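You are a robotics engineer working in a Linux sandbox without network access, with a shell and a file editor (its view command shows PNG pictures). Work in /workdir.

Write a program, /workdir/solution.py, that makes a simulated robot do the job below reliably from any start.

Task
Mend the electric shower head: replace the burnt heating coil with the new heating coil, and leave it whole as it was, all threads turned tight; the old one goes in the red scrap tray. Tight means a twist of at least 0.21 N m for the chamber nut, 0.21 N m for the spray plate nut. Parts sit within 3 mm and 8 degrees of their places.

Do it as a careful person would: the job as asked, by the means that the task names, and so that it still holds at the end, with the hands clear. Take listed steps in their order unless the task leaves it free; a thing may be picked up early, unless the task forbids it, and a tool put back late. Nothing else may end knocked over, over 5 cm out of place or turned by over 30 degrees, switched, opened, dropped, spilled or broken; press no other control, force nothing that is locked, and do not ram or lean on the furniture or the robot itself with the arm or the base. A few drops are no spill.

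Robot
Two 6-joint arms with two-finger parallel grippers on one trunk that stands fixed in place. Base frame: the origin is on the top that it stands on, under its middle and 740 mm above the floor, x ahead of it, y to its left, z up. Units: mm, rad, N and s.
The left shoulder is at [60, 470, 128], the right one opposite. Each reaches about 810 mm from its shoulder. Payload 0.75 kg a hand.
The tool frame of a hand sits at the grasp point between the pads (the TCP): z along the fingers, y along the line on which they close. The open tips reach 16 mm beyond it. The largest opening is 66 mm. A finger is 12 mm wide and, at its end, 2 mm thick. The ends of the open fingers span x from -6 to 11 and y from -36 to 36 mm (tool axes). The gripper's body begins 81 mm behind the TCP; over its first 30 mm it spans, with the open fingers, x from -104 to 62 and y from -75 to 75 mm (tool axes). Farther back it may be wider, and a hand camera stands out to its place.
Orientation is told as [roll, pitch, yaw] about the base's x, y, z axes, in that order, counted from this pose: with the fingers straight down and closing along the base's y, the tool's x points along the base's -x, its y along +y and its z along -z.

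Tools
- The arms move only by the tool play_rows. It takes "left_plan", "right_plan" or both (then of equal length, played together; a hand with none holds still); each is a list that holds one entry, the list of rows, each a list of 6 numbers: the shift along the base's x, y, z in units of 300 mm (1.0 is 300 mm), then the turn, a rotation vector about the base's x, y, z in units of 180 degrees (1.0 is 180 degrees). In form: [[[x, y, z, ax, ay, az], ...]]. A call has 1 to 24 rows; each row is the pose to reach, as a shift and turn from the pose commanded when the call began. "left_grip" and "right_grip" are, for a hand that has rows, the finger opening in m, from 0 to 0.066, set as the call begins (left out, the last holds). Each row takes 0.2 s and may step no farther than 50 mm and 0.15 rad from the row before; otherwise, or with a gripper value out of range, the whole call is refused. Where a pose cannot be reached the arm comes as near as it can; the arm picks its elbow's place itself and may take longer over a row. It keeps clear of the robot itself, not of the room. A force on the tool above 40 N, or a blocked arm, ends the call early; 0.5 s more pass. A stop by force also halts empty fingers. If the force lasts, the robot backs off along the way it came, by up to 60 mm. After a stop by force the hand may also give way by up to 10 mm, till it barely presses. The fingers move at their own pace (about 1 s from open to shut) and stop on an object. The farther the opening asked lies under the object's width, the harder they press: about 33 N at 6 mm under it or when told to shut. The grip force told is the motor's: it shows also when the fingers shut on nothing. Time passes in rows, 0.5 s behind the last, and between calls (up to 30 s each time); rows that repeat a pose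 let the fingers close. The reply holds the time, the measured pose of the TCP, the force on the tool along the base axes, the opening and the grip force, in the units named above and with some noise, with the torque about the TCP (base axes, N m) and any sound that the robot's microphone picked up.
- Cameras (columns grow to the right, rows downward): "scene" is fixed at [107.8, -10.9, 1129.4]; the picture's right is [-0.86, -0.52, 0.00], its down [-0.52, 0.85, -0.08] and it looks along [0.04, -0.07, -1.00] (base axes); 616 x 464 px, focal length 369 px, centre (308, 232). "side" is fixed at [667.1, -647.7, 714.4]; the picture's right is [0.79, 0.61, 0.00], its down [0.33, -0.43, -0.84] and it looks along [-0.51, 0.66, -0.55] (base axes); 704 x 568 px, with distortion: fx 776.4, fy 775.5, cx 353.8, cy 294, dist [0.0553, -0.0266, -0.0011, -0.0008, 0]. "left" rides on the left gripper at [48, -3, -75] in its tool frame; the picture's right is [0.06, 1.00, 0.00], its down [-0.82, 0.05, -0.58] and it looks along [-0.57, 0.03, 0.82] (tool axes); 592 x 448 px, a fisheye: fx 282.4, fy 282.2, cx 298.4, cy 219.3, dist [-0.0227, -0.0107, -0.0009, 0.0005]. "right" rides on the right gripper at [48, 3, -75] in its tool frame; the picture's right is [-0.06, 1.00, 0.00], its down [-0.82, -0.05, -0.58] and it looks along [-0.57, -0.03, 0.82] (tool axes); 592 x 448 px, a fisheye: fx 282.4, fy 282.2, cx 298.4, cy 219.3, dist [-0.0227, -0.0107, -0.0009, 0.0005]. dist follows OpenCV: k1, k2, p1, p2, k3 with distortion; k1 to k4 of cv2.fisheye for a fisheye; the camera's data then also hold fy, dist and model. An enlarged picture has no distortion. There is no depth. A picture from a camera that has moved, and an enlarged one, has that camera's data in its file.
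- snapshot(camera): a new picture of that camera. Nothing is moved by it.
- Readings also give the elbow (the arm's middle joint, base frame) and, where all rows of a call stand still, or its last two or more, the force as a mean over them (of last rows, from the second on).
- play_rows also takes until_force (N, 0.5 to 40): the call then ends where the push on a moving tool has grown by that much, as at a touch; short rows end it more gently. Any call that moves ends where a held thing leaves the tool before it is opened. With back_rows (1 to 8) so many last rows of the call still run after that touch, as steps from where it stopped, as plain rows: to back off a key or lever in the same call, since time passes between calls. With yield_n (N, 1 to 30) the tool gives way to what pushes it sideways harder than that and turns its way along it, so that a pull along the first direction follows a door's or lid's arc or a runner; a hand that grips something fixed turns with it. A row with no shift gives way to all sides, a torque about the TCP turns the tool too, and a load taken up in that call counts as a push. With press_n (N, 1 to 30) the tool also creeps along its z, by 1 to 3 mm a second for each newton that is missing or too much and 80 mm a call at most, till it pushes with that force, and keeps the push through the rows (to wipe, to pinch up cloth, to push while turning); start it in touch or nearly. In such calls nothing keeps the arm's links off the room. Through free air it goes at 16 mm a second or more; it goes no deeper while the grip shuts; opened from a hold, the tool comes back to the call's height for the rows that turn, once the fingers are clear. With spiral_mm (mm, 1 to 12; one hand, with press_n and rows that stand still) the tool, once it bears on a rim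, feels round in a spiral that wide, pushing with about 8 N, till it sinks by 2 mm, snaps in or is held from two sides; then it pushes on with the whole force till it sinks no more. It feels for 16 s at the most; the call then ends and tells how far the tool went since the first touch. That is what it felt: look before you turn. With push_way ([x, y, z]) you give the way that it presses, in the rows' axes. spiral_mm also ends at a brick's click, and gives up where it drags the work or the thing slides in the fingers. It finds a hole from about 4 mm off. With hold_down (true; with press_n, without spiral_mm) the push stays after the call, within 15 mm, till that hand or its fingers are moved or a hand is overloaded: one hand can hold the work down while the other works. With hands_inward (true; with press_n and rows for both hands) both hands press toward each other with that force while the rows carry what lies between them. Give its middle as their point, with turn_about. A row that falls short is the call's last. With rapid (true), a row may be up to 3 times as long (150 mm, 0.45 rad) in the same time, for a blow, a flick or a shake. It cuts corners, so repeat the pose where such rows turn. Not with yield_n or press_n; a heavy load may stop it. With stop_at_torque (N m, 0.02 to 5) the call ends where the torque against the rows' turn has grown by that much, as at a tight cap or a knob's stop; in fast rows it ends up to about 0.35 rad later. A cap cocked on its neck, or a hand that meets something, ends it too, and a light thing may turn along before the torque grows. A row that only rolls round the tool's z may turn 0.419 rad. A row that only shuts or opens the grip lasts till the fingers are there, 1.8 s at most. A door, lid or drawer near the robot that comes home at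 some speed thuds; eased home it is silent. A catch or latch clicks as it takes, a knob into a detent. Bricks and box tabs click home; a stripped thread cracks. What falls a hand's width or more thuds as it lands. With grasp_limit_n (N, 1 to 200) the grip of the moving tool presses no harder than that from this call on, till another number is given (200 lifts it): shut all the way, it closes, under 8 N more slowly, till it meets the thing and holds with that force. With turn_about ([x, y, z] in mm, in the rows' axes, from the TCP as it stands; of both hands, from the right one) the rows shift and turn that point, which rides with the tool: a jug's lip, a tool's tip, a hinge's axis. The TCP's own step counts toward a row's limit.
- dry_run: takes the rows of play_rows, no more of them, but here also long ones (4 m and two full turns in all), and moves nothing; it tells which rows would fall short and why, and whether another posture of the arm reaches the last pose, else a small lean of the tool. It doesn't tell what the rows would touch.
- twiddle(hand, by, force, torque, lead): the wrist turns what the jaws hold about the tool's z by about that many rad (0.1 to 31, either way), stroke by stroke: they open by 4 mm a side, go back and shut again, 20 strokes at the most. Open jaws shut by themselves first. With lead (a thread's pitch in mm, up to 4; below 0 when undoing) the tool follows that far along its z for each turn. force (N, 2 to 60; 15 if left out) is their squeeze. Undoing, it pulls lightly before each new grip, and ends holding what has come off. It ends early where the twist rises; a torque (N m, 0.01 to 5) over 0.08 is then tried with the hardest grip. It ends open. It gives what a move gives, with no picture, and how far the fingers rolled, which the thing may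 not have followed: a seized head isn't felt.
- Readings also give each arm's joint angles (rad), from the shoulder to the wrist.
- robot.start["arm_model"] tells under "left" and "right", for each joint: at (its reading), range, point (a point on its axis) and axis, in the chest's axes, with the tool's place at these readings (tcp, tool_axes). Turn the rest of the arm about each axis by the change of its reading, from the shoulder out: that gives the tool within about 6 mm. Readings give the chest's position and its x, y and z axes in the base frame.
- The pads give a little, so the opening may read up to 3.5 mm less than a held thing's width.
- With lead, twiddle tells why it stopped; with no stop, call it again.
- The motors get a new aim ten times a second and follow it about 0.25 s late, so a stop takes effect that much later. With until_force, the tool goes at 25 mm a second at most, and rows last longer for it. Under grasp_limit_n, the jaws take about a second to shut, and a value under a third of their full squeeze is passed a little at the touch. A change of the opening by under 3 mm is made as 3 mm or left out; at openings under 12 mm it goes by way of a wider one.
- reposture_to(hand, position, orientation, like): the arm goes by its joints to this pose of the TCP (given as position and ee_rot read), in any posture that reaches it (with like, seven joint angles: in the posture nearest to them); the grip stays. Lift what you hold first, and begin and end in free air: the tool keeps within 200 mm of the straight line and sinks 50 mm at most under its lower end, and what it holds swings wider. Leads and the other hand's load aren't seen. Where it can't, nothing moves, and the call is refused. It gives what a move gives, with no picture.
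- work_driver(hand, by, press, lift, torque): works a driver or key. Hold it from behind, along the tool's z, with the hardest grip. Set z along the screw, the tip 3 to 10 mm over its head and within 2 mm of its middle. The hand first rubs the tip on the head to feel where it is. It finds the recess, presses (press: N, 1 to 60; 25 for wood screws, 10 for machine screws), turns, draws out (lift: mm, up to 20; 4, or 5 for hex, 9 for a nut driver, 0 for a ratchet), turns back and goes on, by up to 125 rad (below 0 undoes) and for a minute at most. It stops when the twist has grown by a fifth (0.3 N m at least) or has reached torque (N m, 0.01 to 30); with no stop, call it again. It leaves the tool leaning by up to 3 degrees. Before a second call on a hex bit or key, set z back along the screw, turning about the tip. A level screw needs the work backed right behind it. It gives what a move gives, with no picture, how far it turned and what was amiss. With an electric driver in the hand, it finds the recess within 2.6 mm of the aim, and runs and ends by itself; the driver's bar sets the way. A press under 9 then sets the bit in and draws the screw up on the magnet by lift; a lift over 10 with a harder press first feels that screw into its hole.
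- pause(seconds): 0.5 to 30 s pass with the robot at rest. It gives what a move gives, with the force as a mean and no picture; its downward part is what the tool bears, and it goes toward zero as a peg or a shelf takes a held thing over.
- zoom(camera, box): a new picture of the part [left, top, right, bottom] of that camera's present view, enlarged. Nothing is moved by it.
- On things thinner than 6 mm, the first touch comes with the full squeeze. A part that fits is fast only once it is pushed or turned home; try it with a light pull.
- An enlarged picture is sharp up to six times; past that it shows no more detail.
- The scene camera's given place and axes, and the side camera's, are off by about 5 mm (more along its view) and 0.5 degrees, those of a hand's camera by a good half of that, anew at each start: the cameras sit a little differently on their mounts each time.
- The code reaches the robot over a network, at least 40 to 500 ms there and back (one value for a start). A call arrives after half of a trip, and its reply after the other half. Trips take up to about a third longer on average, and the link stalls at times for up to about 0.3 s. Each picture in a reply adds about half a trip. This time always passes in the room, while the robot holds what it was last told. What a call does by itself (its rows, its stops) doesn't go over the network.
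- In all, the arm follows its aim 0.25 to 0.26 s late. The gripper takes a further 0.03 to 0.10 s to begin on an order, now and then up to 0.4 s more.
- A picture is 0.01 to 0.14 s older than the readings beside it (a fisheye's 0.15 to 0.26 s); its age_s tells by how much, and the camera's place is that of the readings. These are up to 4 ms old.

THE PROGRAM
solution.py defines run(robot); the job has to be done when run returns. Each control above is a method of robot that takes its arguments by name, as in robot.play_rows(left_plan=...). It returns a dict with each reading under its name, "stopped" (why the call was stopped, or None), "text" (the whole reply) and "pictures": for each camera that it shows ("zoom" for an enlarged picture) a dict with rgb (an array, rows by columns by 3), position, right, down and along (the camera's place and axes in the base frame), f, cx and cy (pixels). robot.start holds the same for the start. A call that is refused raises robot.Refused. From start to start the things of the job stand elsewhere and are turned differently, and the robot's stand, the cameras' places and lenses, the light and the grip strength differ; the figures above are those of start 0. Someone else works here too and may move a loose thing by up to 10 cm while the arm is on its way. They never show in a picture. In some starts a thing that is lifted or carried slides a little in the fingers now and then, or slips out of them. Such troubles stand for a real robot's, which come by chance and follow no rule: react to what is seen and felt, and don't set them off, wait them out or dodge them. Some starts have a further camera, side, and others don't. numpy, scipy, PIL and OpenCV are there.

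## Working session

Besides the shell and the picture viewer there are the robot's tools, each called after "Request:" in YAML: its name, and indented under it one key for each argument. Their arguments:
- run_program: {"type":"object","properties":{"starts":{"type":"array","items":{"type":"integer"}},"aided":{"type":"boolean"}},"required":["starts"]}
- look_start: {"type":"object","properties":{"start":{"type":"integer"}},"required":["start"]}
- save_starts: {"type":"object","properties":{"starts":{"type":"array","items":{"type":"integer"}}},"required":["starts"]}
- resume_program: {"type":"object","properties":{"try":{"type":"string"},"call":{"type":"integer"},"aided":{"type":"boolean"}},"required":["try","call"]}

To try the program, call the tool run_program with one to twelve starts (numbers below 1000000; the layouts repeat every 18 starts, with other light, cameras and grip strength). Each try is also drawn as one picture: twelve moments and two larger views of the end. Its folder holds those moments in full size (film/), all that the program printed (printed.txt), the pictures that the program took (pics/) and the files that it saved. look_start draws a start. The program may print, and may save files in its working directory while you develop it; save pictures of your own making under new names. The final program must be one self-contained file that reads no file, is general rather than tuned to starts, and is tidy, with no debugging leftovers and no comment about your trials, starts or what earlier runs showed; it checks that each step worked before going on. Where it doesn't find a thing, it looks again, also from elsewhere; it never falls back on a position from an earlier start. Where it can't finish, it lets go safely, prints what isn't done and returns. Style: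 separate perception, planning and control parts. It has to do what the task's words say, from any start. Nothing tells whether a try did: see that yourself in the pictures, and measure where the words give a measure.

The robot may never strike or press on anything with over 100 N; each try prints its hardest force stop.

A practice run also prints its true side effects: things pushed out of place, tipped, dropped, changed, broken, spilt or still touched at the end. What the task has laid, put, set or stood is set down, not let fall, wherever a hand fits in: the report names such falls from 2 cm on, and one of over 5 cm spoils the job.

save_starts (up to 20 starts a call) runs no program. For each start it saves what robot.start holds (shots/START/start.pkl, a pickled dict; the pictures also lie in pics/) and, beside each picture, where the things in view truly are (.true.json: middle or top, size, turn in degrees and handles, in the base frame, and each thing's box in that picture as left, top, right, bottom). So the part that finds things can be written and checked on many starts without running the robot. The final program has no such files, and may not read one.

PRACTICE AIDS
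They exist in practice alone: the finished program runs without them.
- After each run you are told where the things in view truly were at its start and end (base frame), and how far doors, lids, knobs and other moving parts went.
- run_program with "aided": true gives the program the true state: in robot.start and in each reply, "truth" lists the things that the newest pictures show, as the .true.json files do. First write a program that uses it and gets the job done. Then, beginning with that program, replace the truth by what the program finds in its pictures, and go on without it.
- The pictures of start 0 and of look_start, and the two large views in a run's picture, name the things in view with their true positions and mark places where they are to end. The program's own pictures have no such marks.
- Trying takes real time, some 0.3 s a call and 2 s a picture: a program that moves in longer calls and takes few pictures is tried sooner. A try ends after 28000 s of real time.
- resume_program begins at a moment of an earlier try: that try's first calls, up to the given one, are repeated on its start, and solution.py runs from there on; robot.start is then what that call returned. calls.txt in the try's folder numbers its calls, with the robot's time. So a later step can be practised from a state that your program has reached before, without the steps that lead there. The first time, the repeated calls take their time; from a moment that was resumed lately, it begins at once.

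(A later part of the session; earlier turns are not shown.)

Request:
run_program:
  starts: [2]
  aided: true

```text
start 2: the program ran to its end; ended at 258 s after 58 calls; force stops 0; side effects: none; picture: runs/006_start2/film.png
truly, at the start (base frame, mm): shower head body middle [157.0, 13.0, 64.0], turned -75.0 degrees; spreader bowl middle [135.0, 7.0, 74.0], turned -75.0 degrees; spray plate middle [135.0, 7.0, 103.0], turned -75.0 degrees; new heating coil middle [30.0, -317.0, 17.0], turned 170.0 degrees; spray plate nut middle [135.0, 7.0, 123.0], turned -75.0 degrees; scrap tray top [234.0, -273.0, 4.0], turned -101.0 degrees; red scrap tray middle [234.0, -273.0, 13.0], turned -101.0 degrees; shower head leaflet middle [442.0, -99.0, 133.0], turned -91.0 degrees; spare coil board middle [71.0, -230.0, 5.0], turned -108.0 degrees
truly, at the end (base frame, mm): shower head body middle [121.0, 35.0, 64.0], turned 31.0 degrees; spreader bowl middle [133.0, 15.0, 74.0], turned 35.0 degrees; spray plate middle [134.0, 14.0, 103.0], turned -36.0 degrees; new heating coil middle [30.0, -317.0, 17.0], turned 170.0 degrees; spray plate nut middle [133.0, 15.0, 123.0], turned 81.0 degrees; scrap tray top [234.0, -273.0, 4.0], turned -101.0 degrees; spare coil board middle [71.0, -230.0, 5.0], turned -108.0 degrees; shower head leaflet middle [442.0, -99.0, 133.0], turned -91.0 degrees; red scrap tray middle [234.0, -273.0, 13.0], turned -101.0 degrees
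```

```bash
cd /workdir; d=$(ls -d runs/* | tail -1); grep -v '^right\|^chest\|elbow' $d/trace.txt
```

```text
[3 4s] no holes
[5 6s] 81 [138.36  -0.23 108.86] [135.     6.98 105.  ] 0.09 [-0.7   0.05  0.18  1.71  0.75 -0.13] [-0.03  1.35 -0.89] [ 0.03 -0.03 -0.  ] [1.88 0.33 1.32]
[7 9s] 84 [131.98   7.02 105.19] [135.     6.95 105.  ] 0.09 [-0.92  0.02  0.2   1.55  0.97 -1.78] [-0.13  2.26 -0.96] [ 0.09 -0.23  0.05] [ 0.28 -1.09  1.69]
[9 13s] 84 [134.98   6.72 105.09] [135.     6.91 105.  ] 0.09 [-1.02  0.12  0.16  1.7   0.95 -1.78] [-0.15  2.58 -1.21] [ 0.02 -0.33  0.06] [ 0.54 -1.45  0.98]
[11 16s] 80 [134.05   7.51 105.23] [135.     6.88 105.  ] 0.17 [-1.42  0.06 -0.07  2.38  1.21 -2.21] [-0.02  2.41 -1.07] [-0.24 -0.36  0.07] [ 0.7  -2.04  2.94]
[13 18s] 84 [134.88   6.88 104.97] [135.     6.85 105.  ] 0.18 [-1.42 -0.01 -0.02  2.38  1.28 -2.1 ] [ 0.08  1.83 -1.23] [-0.18 -0.41  0.07] [ 0.84 -1.86  3.11]
[15 20s] 81 [135.32   6.58 105.53] [135.     6.83 105.  ] 0.22 [-1.18  0.08  0.06  1.95  1.23 -2.16] [0.05 1.6  0.32] [ 0.1  -0.59  0.06] [ 1.31 -1.12  3.65]
[17 22s] 80 [135.17   7.04 104.57] [135.    6.8 105. ] 0.26 [-1.08 -0.02  0.03  1.79  1.26 -2.17] [ 0.03  1.58 -0.83] [ 0.21 -0.47  0.06] [ 0.97 -0.83  3.28]
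[20 24s] no holes
[23 27s] no holes
[26 29s] 67 [133.38   5.92 105.  ] [135.     6.79 105.  ] 0.37 [-1.13 -0.05 -0.11  1.88  1.56 -1.84] [ 0.15  0.87 -1.96] [-0.03 -0.52  0.06] [ 1.12 -1.44  3.11]
[33 40s] goto [135.     6.79 175.  ] first [ 0.84 -1.22 -8.44] then [-0.39  0.07 -1.08] tilt 0.17 False 6
[34 40s] face [135.15   6.93 105.16] [ 0. -0.  1.]
[41 49s] goto [135.15   6.93 155.  ] first [-0.2  -0.9   2.31] then [-0.13  0.6  -0.26] tilt 0.10 False 6
[42 49s] face [135.33   7.   105.08]
[48 56s] goto [135.15   6.93 134.  ] first [-0.35  0.96  0.87] then [-0.34  0.07 -0.59] tilt 0.21 True 5
[49 56s] face [135.28   6.69 105.09]
[51 60s] width 28.4 [ 0.15  0.79 28.24]
[52 60s]    truth shower head body [157.0, 13.0, 64.0] -75.0 0 [120.0, 166.0, 128.0] [0.0, 128.0]
[52 60s]    truth spray plate nut [135.0, 7.0, 123.0] -75.0 0 [30.0, 29.0, 14.0] [116.0, 130.0]
[53 127s]   <twiddle>  ['fingers rolled: -6.004', 'strokes: 3']
[53 127s] time_s: 127.3
left_position: [133.4, 5.6, 123.2]
left_ee_rot: [-0.005, -0.035, -0.106]
left_force: [1.0, -5.1, 2.1]
left_mean force: [0.89, -4.4, 1.28]
left_ft_torque: [0.26, 0.1, 0.0]
left_width: 65.9
left_gripper_force: 0.1
left_joint angles: [1.428, 0.405, 0.0, 1.358, -0.033, 1.367, 1.326]
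fingers rolled: -6.004
strokes: 3
[53 127s] [ 0.39  4.93 16.92] 65.9
[54 127s]    truth shower head body [125.0, 35.0, 64.0] 27.0 0 [120.0, 166.0, 128.0] [0.0, 128.0]
[54 127s]    truth spray plate nut [136.0, 14.0, 123.0] 76.0 0 [30.0, 29.0, 14.0] [116.0, 130.0]
[55 194s]   <twiddle>  ['fingers rolled: -4.59', 'strokes: 6']
[55 194s] time_s: 193.5
left_position: [132.5, 8.4, 123.8]
left_ee_rot: [-0.021, -0.009, 1.634]
left_force: [-0.6, 4.8, -1.6]
left_mean force: [-0.71, 4.32, -1.81]
left_ft_torque: [-0.25, 0.04, 0.0]
left_width: 58.1
left_gripper_force: 0.1
left_joint angles: [1.424, 0.408, 0.0, 1.351, -0.023, 1.388, 3.061]
fingers rolled: -4.59
strokes: 6
[55 194s] [-0.61  7.67 17.69] 58.1
[56 194s]    truth shower head body [122.0, 35.0, 64.0] 30.0 0 [120.0, 166.0, 128.0] [0.0, 128.0]
[56 194s]    truth spray plate nut [134.0, 15.0, 123.0] 80.0 0 [30.0, 29.0, 14.0] [116.0, 130.0]
[57 258s]   <twiddle>  ['fingers rolled: -3.718', 'strokes: 6']
[57 258s] time_s: 257.7
left_position: [134.0, 8.2, 126.4]
left_ee_rot: [0.005, -0.021, 0.791]
left_force: [0.6, -4.7, 2.1]
left_mean force: [0.64, -3.91, 1.33]
left_ft_torque: [0.22, 0.08, 0.03]
left_width: 59.6
left_gripper_force: 0.0
left_joint angles: [1.417, 0.415, 0.0, 1.332, -0.014, 1.41, 2.21]
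fingers rolled: -3.718
strokes: 6
[57 258s] [ 0.84  7.44 20.39] 59.6
[58 258s]    truth shower head body [121.0, 35.0, 64.0] 31.0 0 [120.0, 166.0, 128.0] [0.0, 128.0]
[58 258s]    truth spray plate nut [133.0, 15.0, 123.0] 81.0 0 [30.0, 29.0, 14.0] [116.0, 130.0]
```

```bash
cd /workdir && ls && ls runs && cat build.sh && wc -l src/*.py exp/*.py tools/*.py && cat src/10_geometry.py
```

```text
build.sh
exp
pics
runs
shots
solution.py
src
start0
tools
v
002_start2
003_start2
004_start2
004_start5
004_start9
005_start10
005_start12
005_start16
005_start2
005_start5
005_start9
006_start2
#!/bin/bash
# usage: build.sh experiment.py
cd /workdir; cat src/*.py exp/dev.py exp/common.py "$@" > solution.py; python3 -c "import ast;ast.parse(open('solution.py').read())"
  214 src/10_geometry.py
  113 src/20_holes.py
  170 src/50_arm.py
   42 exp/base.py
   28 exp/common.py
   33 exp/dev.py
   17 exp/e1.py
   49 tools/cam.py
   26 tools/kin.py
   14 tools/mont.py
   40 tools/plate.py
  746 total
import cv2
import numpy as np
from scipy import ndimage
from scipy.optimize import least_squares
from scipy.spatial import cKDTree

# =============================================================================
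# Geometry (mm, rad; base frame unless told otherwise)
# =============================================================================

UP = np.array([0.0, 0.0, 1.0])
FINGERS_DOWN = np.diag([-1.0, 1.0, -1.0])


class Trouble(Exception):
    """A step has failed in a way that its caller has to deal with."""


def norm(v):
    return float(np.linalg.norm(v))


def unit(v):
    return np.asarray(v, float) / max(norm(v), 1e-12)


def wrap(angle, period=2 * np.pi):
    return (angle + period / 2) % period - period / 2


def at_height(xy, z):
    return np.array([xy[0], xy[1], z], float)


def heading(angle):
    return np.array([np.cos(angle), np.sin(angle), 0.0])


def bearing(v):
    return float(np.arctan2(v[1], v[0]))


def turn(vector):
    """Rotation matrix of a rotation vector."""
    return cv2.Rodrigues(np.array(vector, float))[0]


def turn_vector(matrix):
    """Rotation vector of a rotation matrix."""
    skew = np.array([matrix[2, 1] - matrix[1, 2], matrix[0, 2] - matrix[2, 0], matrix[1, 0] - matrix[0, 1]]) / 2
    angle = np.arctan2(norm(skew), (np.trace(matrix) - 1) / 2)
    return unit(skew) * angle if angle < 3 else cv2.Rodrigues(matrix)[0].ravel()


def turn_onto(a, b):
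    """The least rotation that takes direction a to direction b."""
    return turn(unit(np.cross(a, b)) * angle_between(a, b))


def angle_between(a, b):
    return float(np.arctan2(norm(np.cross(a, b)), np.dot(a, b)))


def orthonormal(matrix):
    u, _, v = np.linalg.svd(np.array(matrix, float))
    return u @ v


class Pose:
    """A rigid placement: origin p and axes R (as columns)."""

    def __init__(self, p, R=np.eye(3)):
        self.p, self.R = np.array(p, float), np.array(R, float)

    def __mul__(self, other):
        return Pose(self.R @ other.p + self.p, self.R @ other.R)

    def inverse(self):
        return Pose(-self.R.T @ self.p, self.R.T)

    def apply(self, points):
        return np.asarray(points) @ self.R.T + self.p

    def shifted(self, shift):
        return Pose(self.p + shift, self.R)

    def towards(self, other, share):
        swing = turn_vector(other.R @ self.R.T)
        return Pose(self.p + share * (other.p - self.p), turn(share * swing) @ self.R)

    @property
    def axis(self):
        return self.R[:, 2]


def tool_axes(yaw, pitch=0.0, roll=0.0):
    """Tool axes: turned by yaw from fingers-down, fingers raised forward by pitch, rolled about them."""
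    return turn(UP * yaw) @ turn([0, -pitch, 0]) @ FINGERS_DOWN @ turn(UP * roll)


class Kinematics:
    """The joint chain of one arm, as its motors read it."""

    JOINTS = [0, 1, 3, 4, 5, 6]

    def __init__(self, model, chest):
        self.zero = np.array(model["at"])[self.JOINTS]
        self.points = np.array(model["point"])[self.JOINTS] + chest
        self.axes = np.array([unit(a) for a in np.array(model["axis"])[self.JOINTS]])
        self.limits = np.array(model["range"])[self.JOINTS]
        self.home = Pose(np.array(model["tcp"]) + chest, orthonormal(model["tool_axes"]).T)

    def chain(self, q):
        """The tool's pose, and each joint's point and axis."""
        R, t = np.eye(3), np.zeros(3)
        points, axes = np.empty((6, 3)), np.empty((6, 3))
        for i in range(6):
            points[i], axes[i] = R @ self.points[i] + t, R @ self.axes[i]
            R = R @ turn(self.axes[i] * (q[i] - self.zero[i]))
            t = points[i] - R @ self.points[i]
        return Pose(t, R) * self.home, points, axes

    def forward(self, q):
        return self.chain(q)[0]

    def jacobian(self, q):
        pose, points, axes = self.chain(q)
        return pose, np.vstack([np.cross(axes, pose.p - points).T, axes.T])

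    def inverse(self, goal, seed):
        """Joint angles near the seed that give the pose, or None."""
        q = np.array(seed, float)
        weights = np.array([1, 1, 1, 300, 300, 300.0])
        for _ in range(60):
            pose, jacobian = self.jacobian(q)
            error = np.r_[goal.p - pose.p, turn_vector(goal.R @ pose.R.T)] * weights
            if np.abs(error).max() < 1e-3:
                return q
            jacobian = jacobian * weights[:, None]
            step = np.linalg.solve(jacobian.T @ jacobian + np.eye(6), jacobian.T @ error)
            q += step / max(1.0, np.abs(step).max() / 0.4)
            q[2] = max(q[2], 0.2)
        return None

    def allows(self, q, margin=0.06):
        """Whether the joints are within their ranges and the elbow is clearly bent."""
        return (q is not None and q[2] > 0.25 + margin
                and bool(np.all((q > self.limits[:, 0] + margin) & (q < self.limits[:, 1] - margin))))


class View:
    """A picture with its lens and the camera's pose (x right, y down, z along the view)."""

    def __init__(self, picture):
        self.rgb = np.ascontiguousarray(picture["rgb"], np.uint8)
        self.pose = Pose(picture["position"], orthonormal([picture["right"], picture["down"], picture["along"]]).T)
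        self.focal = np.array([picture["f"], picture.get("fy", picture["f"])], float)
        self.centre = np.array([picture["cx"], picture["cy"]], float) - 0.5
        self.model = picture.get("model")
        self.dist = np.array(picture.get("dist", []), float)
        self.size = np.array(self.rgb.shape[1::-1])
        self.tool = None  # for a hand's camera: the tool's true pose

    def _fisheye_gain(self, theta):
        return 1 + sum(k * theta ** (2 * i + 2) for i, k in enumerate(self.dist))

    def project_local(self, points):
        points = np.asarray(points, float)
        if self.model == "fisheye":
            radius = np.hypot(points[..., :1], points[..., 1:2]) + 1e-12
            theta = np.arctan2(radius, points[..., 2:])
            flat = points[..., :2] * theta * self._fisheye_gain(np.minimum(theta, 1.4)) / radius
        else:
            flat = points[..., :2] / np.maximum(points[..., 2:], 1e-3)
            if self.dist.size:
                square = np.minimum((flat ** 2).sum(-1, keepdims=True), 1.0)
                flat = flat * (1 + self.dist[0] * square + self.dist[1] * square ** 2)
        return flat * self.focal + self.centre

    def project(self, points):
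        return self.project_local((np.asarray(points, float) - self.pose.p) @ self.pose.R)

    def rays(self, pixels):
        flat = (np.asarray(pixels, float) - self.centre) / self.focal
        radius = np.linalg.norm(flat, axis=-1, keepdims=True) + 1e-12
        if self.model == "fisheye":
            theta = radius
            for _ in range(6):
                theta = radius / self._fisheye_gain(theta)
        else:
            gain = 1 + self.dist[0] * radius ** 2 + self.dist[1] * radius ** 4 if self.dist.size else 1
            theta = np.arctan(radius / gain)
        return np.concatenate([flat * np.sin(theta) / radius, np.cos(theta)], -1) @ self.pose.R.T

    def on_level(self, pixels, z):
        """Where the pixels' rays meet the level plane at height z."""
        rays = self.rays(pixels)
        return self.pose.p + rays * (z - self.pose.p[2]) / np.minimum(rays[..., 2:], -1e-3)

    def shows(self, pixels, margin=2):
        return np.all((pixels >= margin) & (pixels <= self.size - 1 - margin), axis=-1)

    def scale_at(self, point):
        """Pixels per mm at a point."""
        ray = np.asarray(point) - self.pose.p
        across = unit(np.cross(ray, self.pose.R[:, 1]))
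        return norm(self.project(point + across) - self.project(point))

    def box_round(self, centre, radius):
        """The part of the picture that holds a ball, as zoom takes it."""
        pixel, half = self.project(centre), radius * self.scale_at(centre)
        low = np.clip(pixel - half, 0, self.size - 20)
        high = np.clip(pixel + half, low + 19, self.size - 1)
        return [float(v) for v in (*low, *high)]
```

```bash
cd /workdir && cat src/20_holes.py src/50_arm.py
```

```text
# =============================================================================
# Perception: the spray plate's holes, and the arms' calibration on them
# =============================================================================

PLATE_TOP = 105.0
HOLE_RINGS = np.array([27.05, 35.33, 43.65])
HOLES = np.array([radius * heading(2 * np.pi * k / count)
                  for radius, count in zip(HOLE_RINGS, (20, 28, 36)) for k in range(count)])


def find_dark_dots(view, size):
    """Centres of dark dots, under size pixels wide, on a light ground."""
    grey = cv2.cvtColor(view.rgb, cv2.COLOR_RGB2GRAY)
    size = int(size) | 1
    ground = cv2.morphologyEx(grey, cv2.MORPH_CLOSE, cv2.getStructuringElement(cv2.MORPH_ELLIPSE, (size, size)))
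    depth = 1 - grey / np.maximum(ground, 1.0)
    count, labels, stats, _ = cv2.connectedComponentsWithStats(((depth > 0.14) & (ground > 90)).astype(np.uint8))
    kept = [i for i in range(1, count) if max(stats[i, 2:4]) < size]
    if not kept:
        return np.empty((0, 2))
    weights = np.maximum(depth - 0.05, 0)
    return np.array(ndimage.center_of_mass(weights, ndimage.grey_dilation(labels, 3), kept))[:, ::-1]


def find_plate_holes(view, guess, reach):
    """The plate's face near a guessed pose: its pose, and the holes matched (model points, pixels); or None."""
    dots = find_dark_dots(view, max(7, 4.5 * view.scale_at(guess.p)))
    rays = view.rays(dots)

    def on_face(face):
        along = np.dot(face.p - view.pose.p, face.axis) / (rays @ face.axis)
        return face.inverse().apply(view.pose.p + rays * along[:, None])[:, :2]

    def ring_error(radii):
        return radii - HOLE_RINGS[np.abs(radii[..., None] - HOLE_RINGS).argmin(-1)]

    def varied(face, x):
        return Pose(face.p + x[:3], turn(x[3:]) @ face.R)

    near = np.linalg.norm(on_face(guess), axis=1) < reach + 50
    dots, rays = dots[near], rays[near]
    if len(dots) < 30:
        return None
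    steps = np.arange(-reach, reach + 1, 1.5)
    centres = np.stack(np.meshgrid(steps, steps), -1).reshape(-1, 2)
    radii = np.linalg.norm(on_face(guess)[None] - centres[:, None], axis=2)
    votes = [(np.exp(-ring_error(radii / scale) ** 2 / 2).sum(1), scale) for scale in np.arange(0.88, 1.13, 0.03)]
    score, scale = max(votes, key=lambda vote: vote[0].max())
    centre = guess.apply(np.r_[centres[score.argmax()], 0])
    face = Pose(view.pose.p + (centre - view.pose.p) / scale, guess.R)
    units = [1, 1, 1, 0.01, 0.01, 0.01]
    for softness in (1.0, 0.3):
        fit = least_squares(lambda x: np.r_[ring_error(np.linalg.norm(on_face(varied(face, x)), axis=1)), x[3:]],
                            np.zeros(6), loss="cauchy", f_scale=softness, x_scale=units, max_nfev=25)
        face = varied(face, fit.x)
    tree, flat = cKDTree(HOLES[:, :2]), on_face(face)
    spin = min(np.radians(np.arange(-45, 45, 0.5)),
               key=lambda a: np.minimum(tree.query(flat @ turn(UP * a)[:2, :2])[0], 2).sum())
    face = Pose(face.p, face.R @ turn(UP * spin))
    for tolerance in (1.5, 0.7):
        miss, index = tree.query(on_face(face))
        good = miss < tolerance
        if good.sum() < 30:
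            return None
        points, pixels = HOLES[index[good]], dots[good]
        fit = least_squares(lambda x: (view.project(varied(face, x).apply(points)) - pixels).ravel(),
                            np.zeros(6), loss="soft_l1", f_scale=0.3, x_scale=units, max_nfev=25)
        face = varied(face, fit.x)
    return face, points, pixels


class Calibration:
    """How an arm truly stands: joint offsets, shift of its foot, and its camera's seat on the hand."""

    SPREAD = np.r_[0.03, 0.008, 0.008, 0.05, 0.05, 0.04, [2.5] * 3, [0.006] * 3, [3.0] * 3]

    def __init__(self, kinematics, mount):
        self.kinematics, self.told_mount = kinematics, mount
        self.errors = np.zeros(15)
        self.sightings = []

    @property
    def mount(self):
        return Pose(self.told_mount.p + self.errors[12:], turn(self.errors[9:12]) @ self.told_mount.R)

    def tool(self, q):
        """The tool's true pose at these readings."""
        return self.kinematics.forward(q + self.errors[:6]).shifted(self.errors[6:9])

    def joints(self, tool, seed):
        """The readings at which the tool truly has this pose, or None."""
        q = self.kinematics.inverse(tool.shifted(-self.errors[6:9]), seed + self.errors[:6])
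        return None if q is None else q - self.errors[:6]

    def refit(self, plate, plate_spread):
        """Fit the errors to all sightings of the level plate; gives its pose and the worst view's misfit."""
        yaw = bearing(plate.R[:, 0])

        def face_of(x):
            return Pose(plate.p + np.r_[x[15:17], 0], turn(UP * (yaw + x[17])))

        def misfits(x):
            self.errors = x[:15]
            for q, view, points, pixels in self.sightings:
                local = ((self.tool(q) * self.mount).inverse() * face_of(x)).apply(points)
                yield (view.project_local(local) - pixels).ravel() * norm(local.mean(0)) / view.focal[0]

        spread = np.r_[self.SPREAD, plate_spread, plate_spread, 0.3]
        fit = least_squares(lambda x: np.concatenate([0.5 * x / spread, *misfits(x)]),
                            np.r_[self.errors, 0, 0, 0], x_scale=spread, max_nfev=15)
        return face_of(fit.x), max(float(np.sqrt(np.mean(m ** 2))) for m in misfits(fit.x))


# =============================================================================
# Control: one arm
# =============================================================================

OPEN = 66.0


class Arm:
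    """Moves a hand to true poses, allowing for the calibration and for the joints' friction."""

    SAG = np.array([0, 4.5, 11, 1.5, -4.5, 0]) / 1000  # where a joint rests, from its aim
    PLAY = np.array([2, 11.5, 8.5, 3.3, 3.8, 2]) / 1000  # how far friction lets it trail, either way

    def __init__(self, robot, side):
        start = robot.start
        self.robot, self.side = robot, side
        self.kinematics = Kinematics(start["arm_model"][side], np.array(start["chest position"]))
        self.shoulder = self.kinematics.points[1]
        self._read(start)
        self.aim = self.q - self.SAG
        told = self.kinematics.home.inverse() * View(start["pictures"][side]).pose
        self.calibration = Calibration(self.kinematics, told)

    def _read(self, reply):
        roll, pitch, yaw = reply[self.side + "_ee_rot"]
        told = Pose(reply[self.side + "_position"],
                    turn([0, 0, yaw]) @ turn([0, pitch, 0]) @ turn([roll, 0, 0]) @ FINGERS_DOWN)
        angles = np.array(reply[self.side + "_joint angles"])[Kinematics.JOINTS]
        self.q = self._joints_at(told, angles)
        self.width = reply[self.side + "_width"]
        self.reply = reply

    def _joints_at(self, told, seed):
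        q = self.kinematics.inverse(told, seed)
        return q if q is not None and np.abs(q - seed).max() < 0.08 else seed

    @property
    def pose(self):
        return self.calibration.tool(self.q)

    def facing(self, point):
        """The yaw at which the hand faces away from its shoulder."""
        return bearing(np.asarray(point)[:2] - self.shoulder[:2])

    # --- pictures

    def look(self, box=None):
        """A picture of the hand's camera, or of a part of it enlarged, with the camera's true pose."""
        if box is None:
            view = View(self.robot.snapshot(camera=self.side)["pictures"][self.side])
        else:
            view = View(self.robot.zoom(camera=self.side, box=box)["pictures"]["zoom"])
        self.q = view.q = self._joints_at(view.pose * self.calibration.told_mount.inverse(), self.q)
        view.tool = self.pose
        view.pose = view.tool * self.calibration.mount
        return view

    # --- calls

    def call(self, name, **arguments):
        """Run a control that steers the hand by itself."""
        self._read(getattr(self.robot, name)(**arguments))
        self.aim = self.q - self.SAG
        return self.reply

    def _play(self, aims, grip=None, **options):
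        """Play joint aims as rows; tells whether all of them ran."""
        for first in range(0, len(aims), 24):
            origin, rows = self.kinematics.forward(self.aim), []
            for aim in aims[first:first + 24]:
                pose = self.kinematics.forward(aim)
                rows.append([*map(float, (pose.p - origin.p) / 300),
                             *map(float, turn_vector(pose.R @ origin.R.T) / np.pi)])
            options[self.side + "_plan"] = [rows]
            if grip is not None:
                options[self.side + "_grip"] = float(np.clip(grip, 0, OPEN)) / 1000
            self._read(self.robot.play_rows(**options))
            self.aim = aim
            if self.reply["stopped"] or "out of reach" in self.reply["text"]:
                self.aim = self.q - self.SAG
                return False
        return True

    def _trail(self):
        return np.clip(self.q - self.aim - self.SAG, -self.PLAY, self.PLAY)

    def path(self, poses, pace, start=None):
        """Joint readings along straight lines through the poses, pace mm apart; None if out of reach."""
        q = self.aim + self.SAG + self._trail() if start is None else start
        origin, path = self.calibration.tool(q), [q]
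        for goal in poses:
            swing = norm(turn_vector(goal.R @ origin.R.T))
            count = int(np.ceil(max(norm(goal.p - origin.p) / pace, swing / min(0.11, pace / 80), 1)))
            for k in range(1, count + 1):
                q = self.calibration.joints(origin.towards(goal, k / count), q)
                if not self.kinematics.allows(q, 0.02 if k == count else -0.04) or np.abs(q - path[-1]).max() > 0.6:
                    return None
                path.append(q)
            origin = goal
        return path

    def follow(self, path, grip=None, touching=False, **options):
        """Run along joint readings, each joint's aim leading it by its play."""
        trail, aims = self._trail(), []
        for before, after in zip(path, path[1:]):
            trail = np.clip(trail - 6 * (after - before), -self.PLAY, self.PLAY)
            aims.append(after - self.SAG - trail)
        done = self._play(aims + aims[-1:], grip, **options)
        if done and not touching:
            driven = (np.abs(trail) >= self.PLAY) & (np.abs(self.q - path[0]) > 0.004)
            self.aim = self.q - self.SAG - np.where(driven, (trail + self._trail()) / 2, self._trail())
        return done

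    def move(self, *poses, pace=25.0, **options):
        """Go along straight lines through the poses; tells whether nothing cut the move short."""
        path = self.path(poses, pace)
        if path is None:
            raise Trouble(f"the {self.side} hand can't reach {poses[-1].p.round()}")
        return self.follow(path, **options)

    def settle(self, goal, across=0.4, height=1.0, tilt=0.015, tries=6, point=np.zeros(3), touching=False):
        """Correct the pose until a point of the tool frame is where the goal has it."""
        for attempt in range(tries + 1):
            pose = self.pose
            miss = goal.apply(point) - pose.apply(point)
            lean = angle_between(pose.axis, goal.axis)
            if norm(miss[:2]) < across and abs(miss[2]) < height and lean < tilt:
                return True
            if attempt == tries:
                return False
            step = self.calibration.joints(goal, self.q)
            if step is None:
                return False
            step = step - self.q
            if abs(miss[2]) < height and lean < tilt and goal.axis[2] < -0.9:
                swing = self._wrist_step(miss, point)
                if angle_between(self.calibration.tool(self.q + swing).axis, goal.axis) < tilt:
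                    step = swing
            step[np.abs(step) < 0.0006] = 0
            aim = np.where(step == 0, self.aim, self.q + step - self.SAG + np.sign(step) * self.PLAY)
            before = self.q
            if not self._play([(self.aim + aim) / 2, aim, aim]):
                return False
            if not touching:
                moved = np.abs(self.q - before) > np.maximum(0.5 * np.abs(step), 0.001)
                trail = np.where(step == 0, self._trail(), -np.sign(step) * self.PLAY)
                self.aim = self.q - self.SAG - np.where(moved, (trail + self._trail()) / 2, trail)

    def _wrist_step(self, miss, point):
        """A small level shift made by the wrist alone, which sticks less than shoulder and elbow."""
        pose, jacobian = self.kinematics.jacobian(self.q + self.calibration.errors[:6])
        levers = jacobian[:3, 3:5] + np.cross(jacobian[3:, 3:5].T, pose.R @ point).T
        step = np.zeros(6)
        step[3:5] = np.linalg.solve(levers[:2], miss[:2])
        return step

    def grip(self, opening, force=None):
        """Set the fingers' opening with the hand at rest."""
        options = {} if force is None else {"grasp_limit_n": float(force)}
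        self._play([self.aim], opening, **options)
        for _ in range(4):
            before = self.width
            if abs(before - opening) < 1.5:
                break
            self._play([self.aim] * 2)
            if abs(self.width - before) < 0.3:
                break
        return self.width
```

```bash
cd /workdir && cat exp/dev.py exp/common.py exp/e1.py tools/mont.py tools/cam.py; ls runs/006_start2 runs/006_start2/film runs/006_start2/pics
```

```text
# ---- development logging
import pickle as _pk, time as _time, traceback as _tb, os as _os
np.set_printoptions(suppress=True, precision=2, linewidth=220)
class _Rec:
    def __init__(s, robot):
        s._r = robot; s.start = robot.start; s.Refused = robot.Refused; s.log = []; s.n = 0; s.f = open('trace.txt', 'w'); s.truth = {}; s.t = 0
        s._truth(robot.start)
    def _truth(s, r):
        for t in r.get('truth') or []: s.truth[t['name']] = t
    def say(s, *a):
        print(f'[{s.n} {s.t:.0f}s]', *a, file=s.f, flush=True)
    def __getattr__(s, name):
        def f(**kw):
            r = getattr(s._r, name)(**kw); s.n += 1; s._truth(r); s.t = r.get('time_s', s.t)
            pics = {k: {a: b for a, b in p.items() if a != 'rgb'} for k, p in r.get('pictures', {}).items()}
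            s.log.append((s.n, name, kw, {**{k: v for k, v in r.items() if k != 'pictures'}, 'pictures': pics}))
            x = [l for l in r['text'].split('\n') if not l.startswith(('left_', 'right_', 'chest', 'time_s', 'left joints', 'right joints', 'taken')) and 'it has an f' not in l]
            if x or r['stopped']: s.say('  <%s>' % name, r['stopped'] or '', x)
            return r
        return f
    def dump(s):
        _pk.dump(dict(log=s.log, start={k: v for k, v in s.start.items() if k != 'pictures'}), open('log.pkl', 'wb'))
def run(robot):
    global say, REC
    REC = _Rec(robot); say = REC.say
    try:
        experiment(REC)
    except Exception:
        say(_tb.format_exc()); print(_tb.format_exc()[-600:])
    finally:
        REC.dump()


def survey(arm, plate, spread):
    """calibration views"""
    cal=arm.calibration
    for back, aside, z, yaw, pitch, lean in [(70,0,225,0,0,0),(20,0,190,0,0,0),(0,0,175,0.8,0,0),(0,0,175,-0.8,0,0),(0,0,175,0,0.3,0),(20,0,175,0,-0.2,0),(0,0,175,0,0,0.3),(0,0,175,0,0,-0.2),(130,0,260,0,0.2,0),(200,80,200,0,0,0),(230,-60,240,0,0,0)]:
        f=arm.facing(plate.p)
        far=max(0,norm(plate.p[:2]-arm.shoulder[:2])-back-500)
        p=at_height(plate.p-(back+far)*heading(f)+aside*heading(f+np.pi/2),z)
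        sg=1 if arm.side=='left' else -1
        R=turn(heading(f)*lean*-sg)@tool_axes(arm.facing(p)+yaw,pitch)
        arm.move(Pose(p,R))
        view=arm.look()
        if norm(view.pose.p-plate.p)>190: view=arm.look(view.box_round(plate.p,75))
        found=find_plate_holes(view,plate,30)
        if not found: say('no holes'); continue
        face,points,pixels=found
        cal.sightings.append((view.q,view,points,pixels))
        plate,worst=cal.refit(plate,spread)
        say(len(points),face.p,plate.p,'%.2f'%worst,np.degrees(cal.errors[:6]),cal.errors[6:9],np.degrees(cal.errors[9:12]),cal.errors[12:])
    return plate
def goto(arm,goal,pace=25,**kw):
    arm.move(goal,pace=pace); n=REC.n; e0=arm.pose.p-goal.p
    ok=arm.settle(goal,**kw)
    say('goto',goal.p,'first',e0,'then',arm.pose.p-goal.p,'tilt %.2f'%np.degrees(angle_between(arm.pose.axis,goal.axis)),ok,REC.n-n)
def tr(*names):
    for n,t in REC.truth.items():
        if any(k in n for k in names): say('   truth',n,t.get('centre'),t.get('yaw'),t.get('tilt'),t['size'],t.get('foot_top_z'))


def experiment(robot):
    L=Arm(robot,'left'); 
    T=robot.truth['spray plate']
    plate=Pose(at_height(T['centre'],PLATE_TOP),turn(UP*np.radians(T['yaw'])))
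    plate=survey(L,plate,0.3)
    f=L.facing(plate.p); R=tool_axes(f)
    goto(L,Pose(at_height(plate.p,175),R))
    v=L.look(); face=find_plate_holes(v,plate,10)[0]; say('face',face.p,face.axis)
    for z in (155,134):
        goto(L,Pose(at_height(face.p,z),R),pace=8)
        v=L.look(); x=find_plate_holes(v,plate,10); say('face',x and x[0].p)
    say('width',L.grip(0,15),L.pose.p-face.p); v=L.look(); tr('body','nut')
    for k in range(3):
        r=L.call('twiddle',hand='left',by=-6.0,force=25,torque=0.6,lead=-1.0)
        say(r['text']); say(L.pose.p-face.p,L.width); v=L.look(); tr('body','nut')
import sys
from PIL import Image, ImageDraw
def mont(files,out,cols=3,scale=1.0):
    ims=[Image.open(f).convert('RGB') for f in files]
    if scale!=1: ims=[im.resize((int(im.width*scale),int(im.height*scale)),Image.LANCZOS) for im in ims]
    w=max(i.width for i in ims);h=max(i.height for i in ims)
    rows=(len(ims)+cols-1)//cols
    M=Image.new('RGB',(w*cols,h*rows))
    for j,im in enumerate(ims):
        ImageDraw.Draw(im).text((5,5),files[j].split('/')[-1],fill=(255,0,255))
        M.paste(im,((j%cols)*w,(j//cols)*h))
    M.save(out)
if __name__=='__main__':
    mont(sys.argv[4:],sys.argv[1],int(sys.argv[2]),float(sys.argv[3]))
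import numpy as np, cv2, json
from PIL import Image
from scipy.spatial.transform import Rotation as Ro
def load(path):
    p=json.load(open(path.replace('.png','.json'))); p['rgb']=np.array(Image.open(path).convert('RGB')); return p
class Cam:
    def __init__(s,p):
        s.rgb=p['rgb']; s.o=np.array(p['position'],float)
        M=np.array([p['right'],p['down'],p['along']],float).T
        u,_,v=np.linalg.svd(M); s.R=u@v
        s.f=np.array([p['f'],p.get('fy',p['f'])]); s.c=np.array([p['cx'],p['cy']]); s.model=p.get('model'); s.k=np.array(p.get('dist',[]))
    def proj_c(s,X):
        X=np.atleast_2d(X)
        if s.model=='fisheye':
            r=np.hypot(X[:,0],X[:,1])+1e-12; t=np.arctan2(r,X[:,2]); k=s.k; t2=t*t
            d=t*(1+t2*(k[0]+t2*(k[1]+t2*(k[2]+t2*k[3]))))
            x=X[:,:2]*(d/r)[:,None]
        else:
            x=X[:,:2]/X[:,2:]
            if s.model=='radial':
                k=s.k; r2=(x**2).sum(1); g=1+k[0]*r2+k[1]*r2**2+k[4]*r2**3
                x=np.c_[x[:,0]*g+2*k[2]*x[:,0]*x[:,1]+k[3]*(r2+2*x[:,0]**2),x[:,1]*g+k[2]*(r2+2*x[:,1]**2)+2*k[3]*x[:,0]*x[:,1]]
        return x*s.f+s.c
    def proj(s,P): return s.proj_c((np.atleast_2d(P)-s.o)@s.R)
    def ray_c(s,uv):
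        x=(np.atleast_2d(uv)-s.c)/s.f
        if s.model=='fisheye':
            d=np.hypot(*x.T)+1e-12; t=d.copy(); k=s.k
            for _ in range(8):
                t2=t*t; t=d/(1+t2*(k[0]+t2*(k[1]+t2*(k[2]+t2*k[3]))))
            return np.c_[x*(np.sin(t)/d)[:,None],np.cos(t)]
        if s.model=='radial':
            x=cv2.undistortPoints(x[:,None,:],np.eye(3),s.k)[:,0]
        v=np.c_[x,np.ones(len(x))]; return v/np.linalg.norm(v,axis=1)[:,None]
    def ray(s,uv): return s.ray_c(uv)@s.R.T
    def plane(s,uv,z):
        v=s.ray(uv); return s.o+v*((z-s.o[2])/v[:,2])[:,None]
def dots(rgb,size=9,thr=40,amax=200):
    g=cv2.cvtColor(rgb,cv2.COLOR_RGB2GRAY)
    cl=cv2.morphologyEx(g,cv2.MORPH_CLOSE,cv2.getStructuringElement(cv2.MORPH_ELLIPSE,(size,size)))
    b=cl.astype(float)-g
    n,l,st,c=cv2.connectedComponentsWithStats(((b>thr)&(cl>130)).astype(np.uint8))
    out=[]
    for i in range(1,n):
        x,y,w,h,a=st[i]
        if a>amax or max(w,h)>size or x<2 or y<2: continue
        sub=np.clip(b[y-1:y+h+1,x-1:x+w+1]-10,0,None); yy,xx=np.mgrid[y-1:y-1+sub.shape[0],x-1:x-1+sub.shape[1]]
        out.append([(sub*xx).sum()/sub.sum(),(sub*yy).sum()/sub.sum()])
    return np.array(out)
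runs/006_start2:
calls.txt
film
film.png
log.pkl
pics
printed.txt
solution.py
trace.txt

runs/006_start2/film:
00_0s.png
01_6s.png
02_20s.png
03_27s.png
04_32s.png
05_39s.png
06_49s.png
07_54s.png
08_60s.png
09_127s.png
10_258s.png
11_258s.png

runs/006_start2/pics:
000_left.json
000_left.png
000_right.json
000_right.png
000_scene.json
000_scene.png
000_side.json
000_side.png
002_left.json
002_left.png
003_zoom.json
003_zoom.png
006_left.json
006_left.png
008_left.json
008_left.png
011_left.json
011_left.png
013_left.json
013_left.png
015_left.json
015_left.png
018_left.json
018_left.png
020_left.json
020_left.png
022_left.json
022_left.png
023_zoom.json
023_zoom.png
026_left.json
026_left.png
027_zoom.json
027_zoom.png
029_left.json
029_left.png
030_zoom.json
030_zoom.png
040_left.json
040_left.png
050_left.json
050_left.png
058_left.json
058_left.png
062_left.json
062_left.png
065_left.json
065_left.png
068_left.json
068_left.png
071_left.json
071_left.png
```

View /workdir/runs/006_start2/film.png

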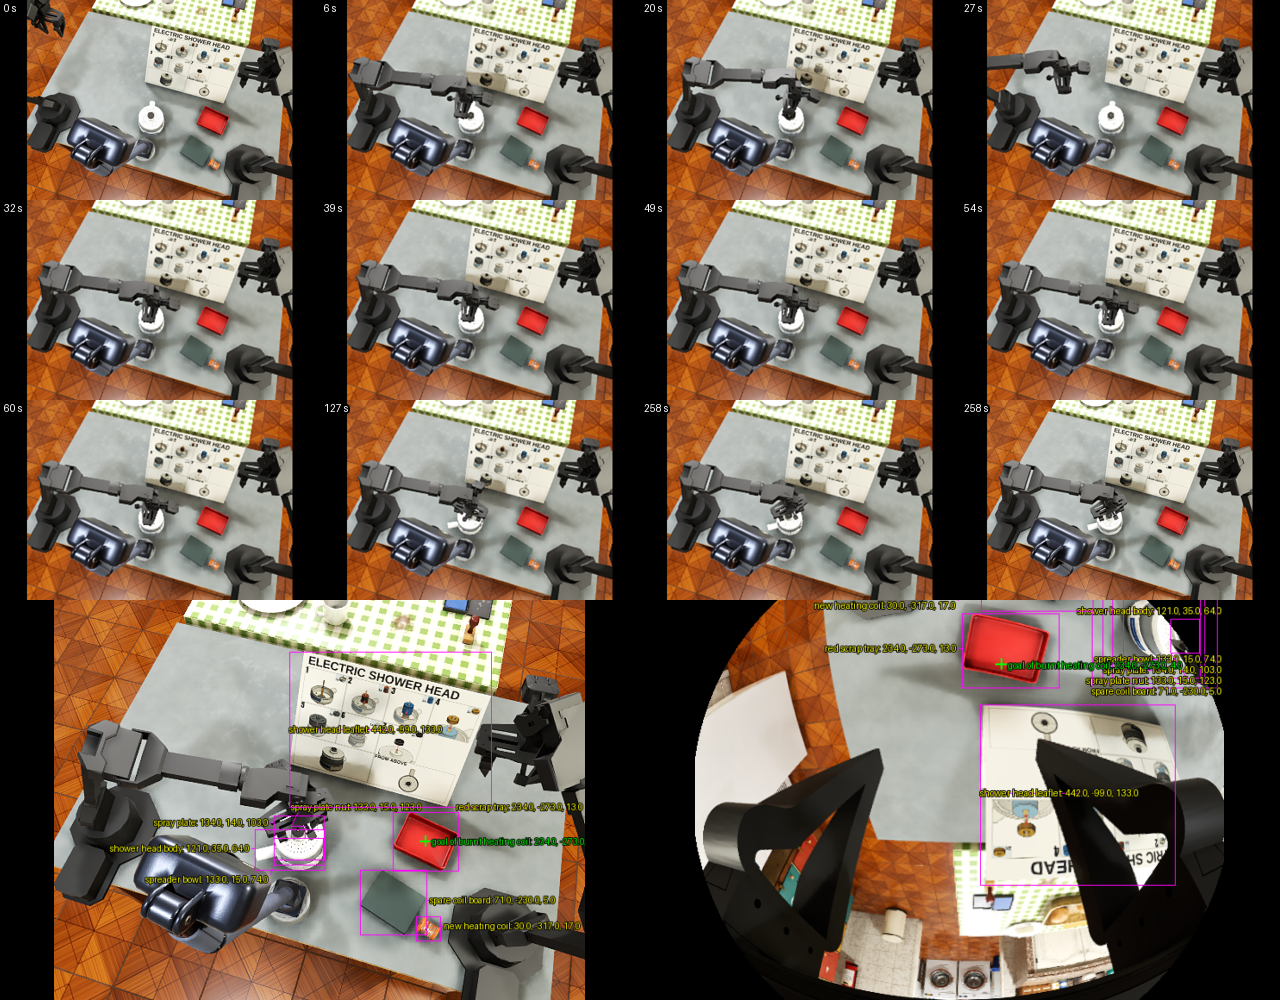

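```bash
cd /workdir && python3 tools/mont.py v/m.png 3 0.8 runs/006_start2/pics/{003_zoom,027_zoom,030_zoom,050_left,062_left,071_left}.png; cat runs/006_start2/trace.txt | cut -c1-400 | tail -70
```

```text
right_position: [246.1, -337.4, 373.6]
right_ee_rot: [-0.009, 0.014, 0.004]
right_force: [-0.3, 0.5, -0.8]
right_mean force: [-0.07, -0.18, 0.02]
right_ft_torque: [-0.02, 0.0, -0.01]
right_width: 65.9
right_gripper_force: 0.0
right_joint angles: [0.618, -0.304, 0.0, 1.384, 0.0, 2.079, 0.614]
right_elbow: [32.9, -488.8, 432.0]
chest position: [0.0, -0.1, 128.1]
chest axes: [[1.0, 0.0, 0.0], [0.0, 1.0, 0.0], [0.0, 0.0, 1.0]]
fingers rolled: -6.004
strokes: 3
[53 127s] [ 0.39  4.93 16.92] 65.9
[54 127s]    truth shower head body [125.0, 35.0, 64.0] 27.0 0 [120.0, 166.0, 128.0] [0.0, 128.0]
[54 127s]    truth spray plate nut [136.0, 14.0, 123.0] 76.0 0 [30.0, 29.0, 14.0] [116.0, 130.0]
[55 194s]   <twiddle>  ['fingers rolled: -4.59', 'strokes: 6']
[55 194s] time_s: 193.5
left_position: [132.5, 8.4, 123.8]
left_ee_rot: [-0.021, -0.009, 1.634]
left_force: [-0.6, 4.8, -1.6]
left_mean force: [-0.71, 4.32, -1.81]
left_ft_torque: [-0.25, 0.04, 0.0]
left_width: 58.1
left_gripper_force: 0.1
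left_joint angles: [1.424, 0.408, 0.0, 1.351, -0.023, 1.388, 3.061]
left_elbow: [84.9, 298.0, 380.0]
right_position: [246.1, -337.4, 373.6]
right_ee_rot: [-0.009, 0.014, 0.004]
right_force: [0.3, -0.7, 0.4]
right_mean force: [-0.17, -0.08, 0.16]
right_ft_torque: [-0.02, -0.03, -0.01]
right_width: 65.9
right_gripper_force: 0.0
right_joint angles: [0.62, -0.304, 0.0, 1.384, 0.0, 2.079, 0.614]
right_elbow: [32.9, -488.8, 432.0]
chest position: [0.0, -0.1, 128.1]
chest axes: [[1.0, 0.0, 0.0], [0.0, 1.0, 0.0], [0.0, 0.0, 1.0]]
fingers rolled: -4.59
strokes: 6
[55 194s] [-0.61  7.67 17.69] 58.1
[56 194s]    truth shower head body [122.0, 35.0, 64.0] 30.0 0 [120.0, 166.0, 128.0] [0.0, 128.0]
[56 194s]    truth spray plate nut [134.0, 15.0, 123.0] 80.0 0 [30.0, 29.0, 14.0] [116.0, 130.0]
[57 258s]   <twiddle>  ['fingers rolled: -3.718', 'strokes: 6']
[57 258s] time_s: 257.7
left_position: [134.0, 8.2, 126.4]
left_ee_rot: [0.005, -0.021, 0.791]
left_force: [0.6, -4.7, 2.1]
left_mean force: [0.64, -3.91, 1.33]
left_ft_torque: [0.22, 0.08, 0.03]
left_width: 59.6
left_gripper_force: 0.0
left_joint angles: [1.417, 0.415, 0.0, 1.332, -0.014, 1.41, 2.21]
left_elbow: [86.9, 297.0, 379.1]
right_position: [246.1, -337.4, 373.6]
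right_ee_rot: [-0.009, 0.014, 0.004]
right_force: [0.2, -0.5, 0.5]
right_mean force: [-0.04, -0.06, 0.18]
right_ft_torque: [0.03, -0.03, 0.01]
right_width: 65.9
right_gripper_force: 0.1
right_joint angles: [0.62, -0.304, 0.0, 1.384, 0.0, 2.079, 0.616]
right_elbow: [32.9, -488.8, 432.0]
chest position: [0.0, -0.1, 128.1]
chest axes: [[1.0, 0.0, 0.0], [0.0, 1.0, 0.0], [0.0, 0.0, 1.0]]
fingers rolled: -3.718
strokes: 6
[57 258s] [ 0.84  7.44 20.39] 59.6
[58 258s]    truth shower head body [121.0, 35.0, 64.0] 31.0 0 [120.0, 166.0, 128.0] [0.0, 128.0]
[58 258s]    truth spray plate nut [133.0, 15.0, 123.0] 81.0 0 [30.0, 29.0, 14.0] [116.0, 130.0]
```

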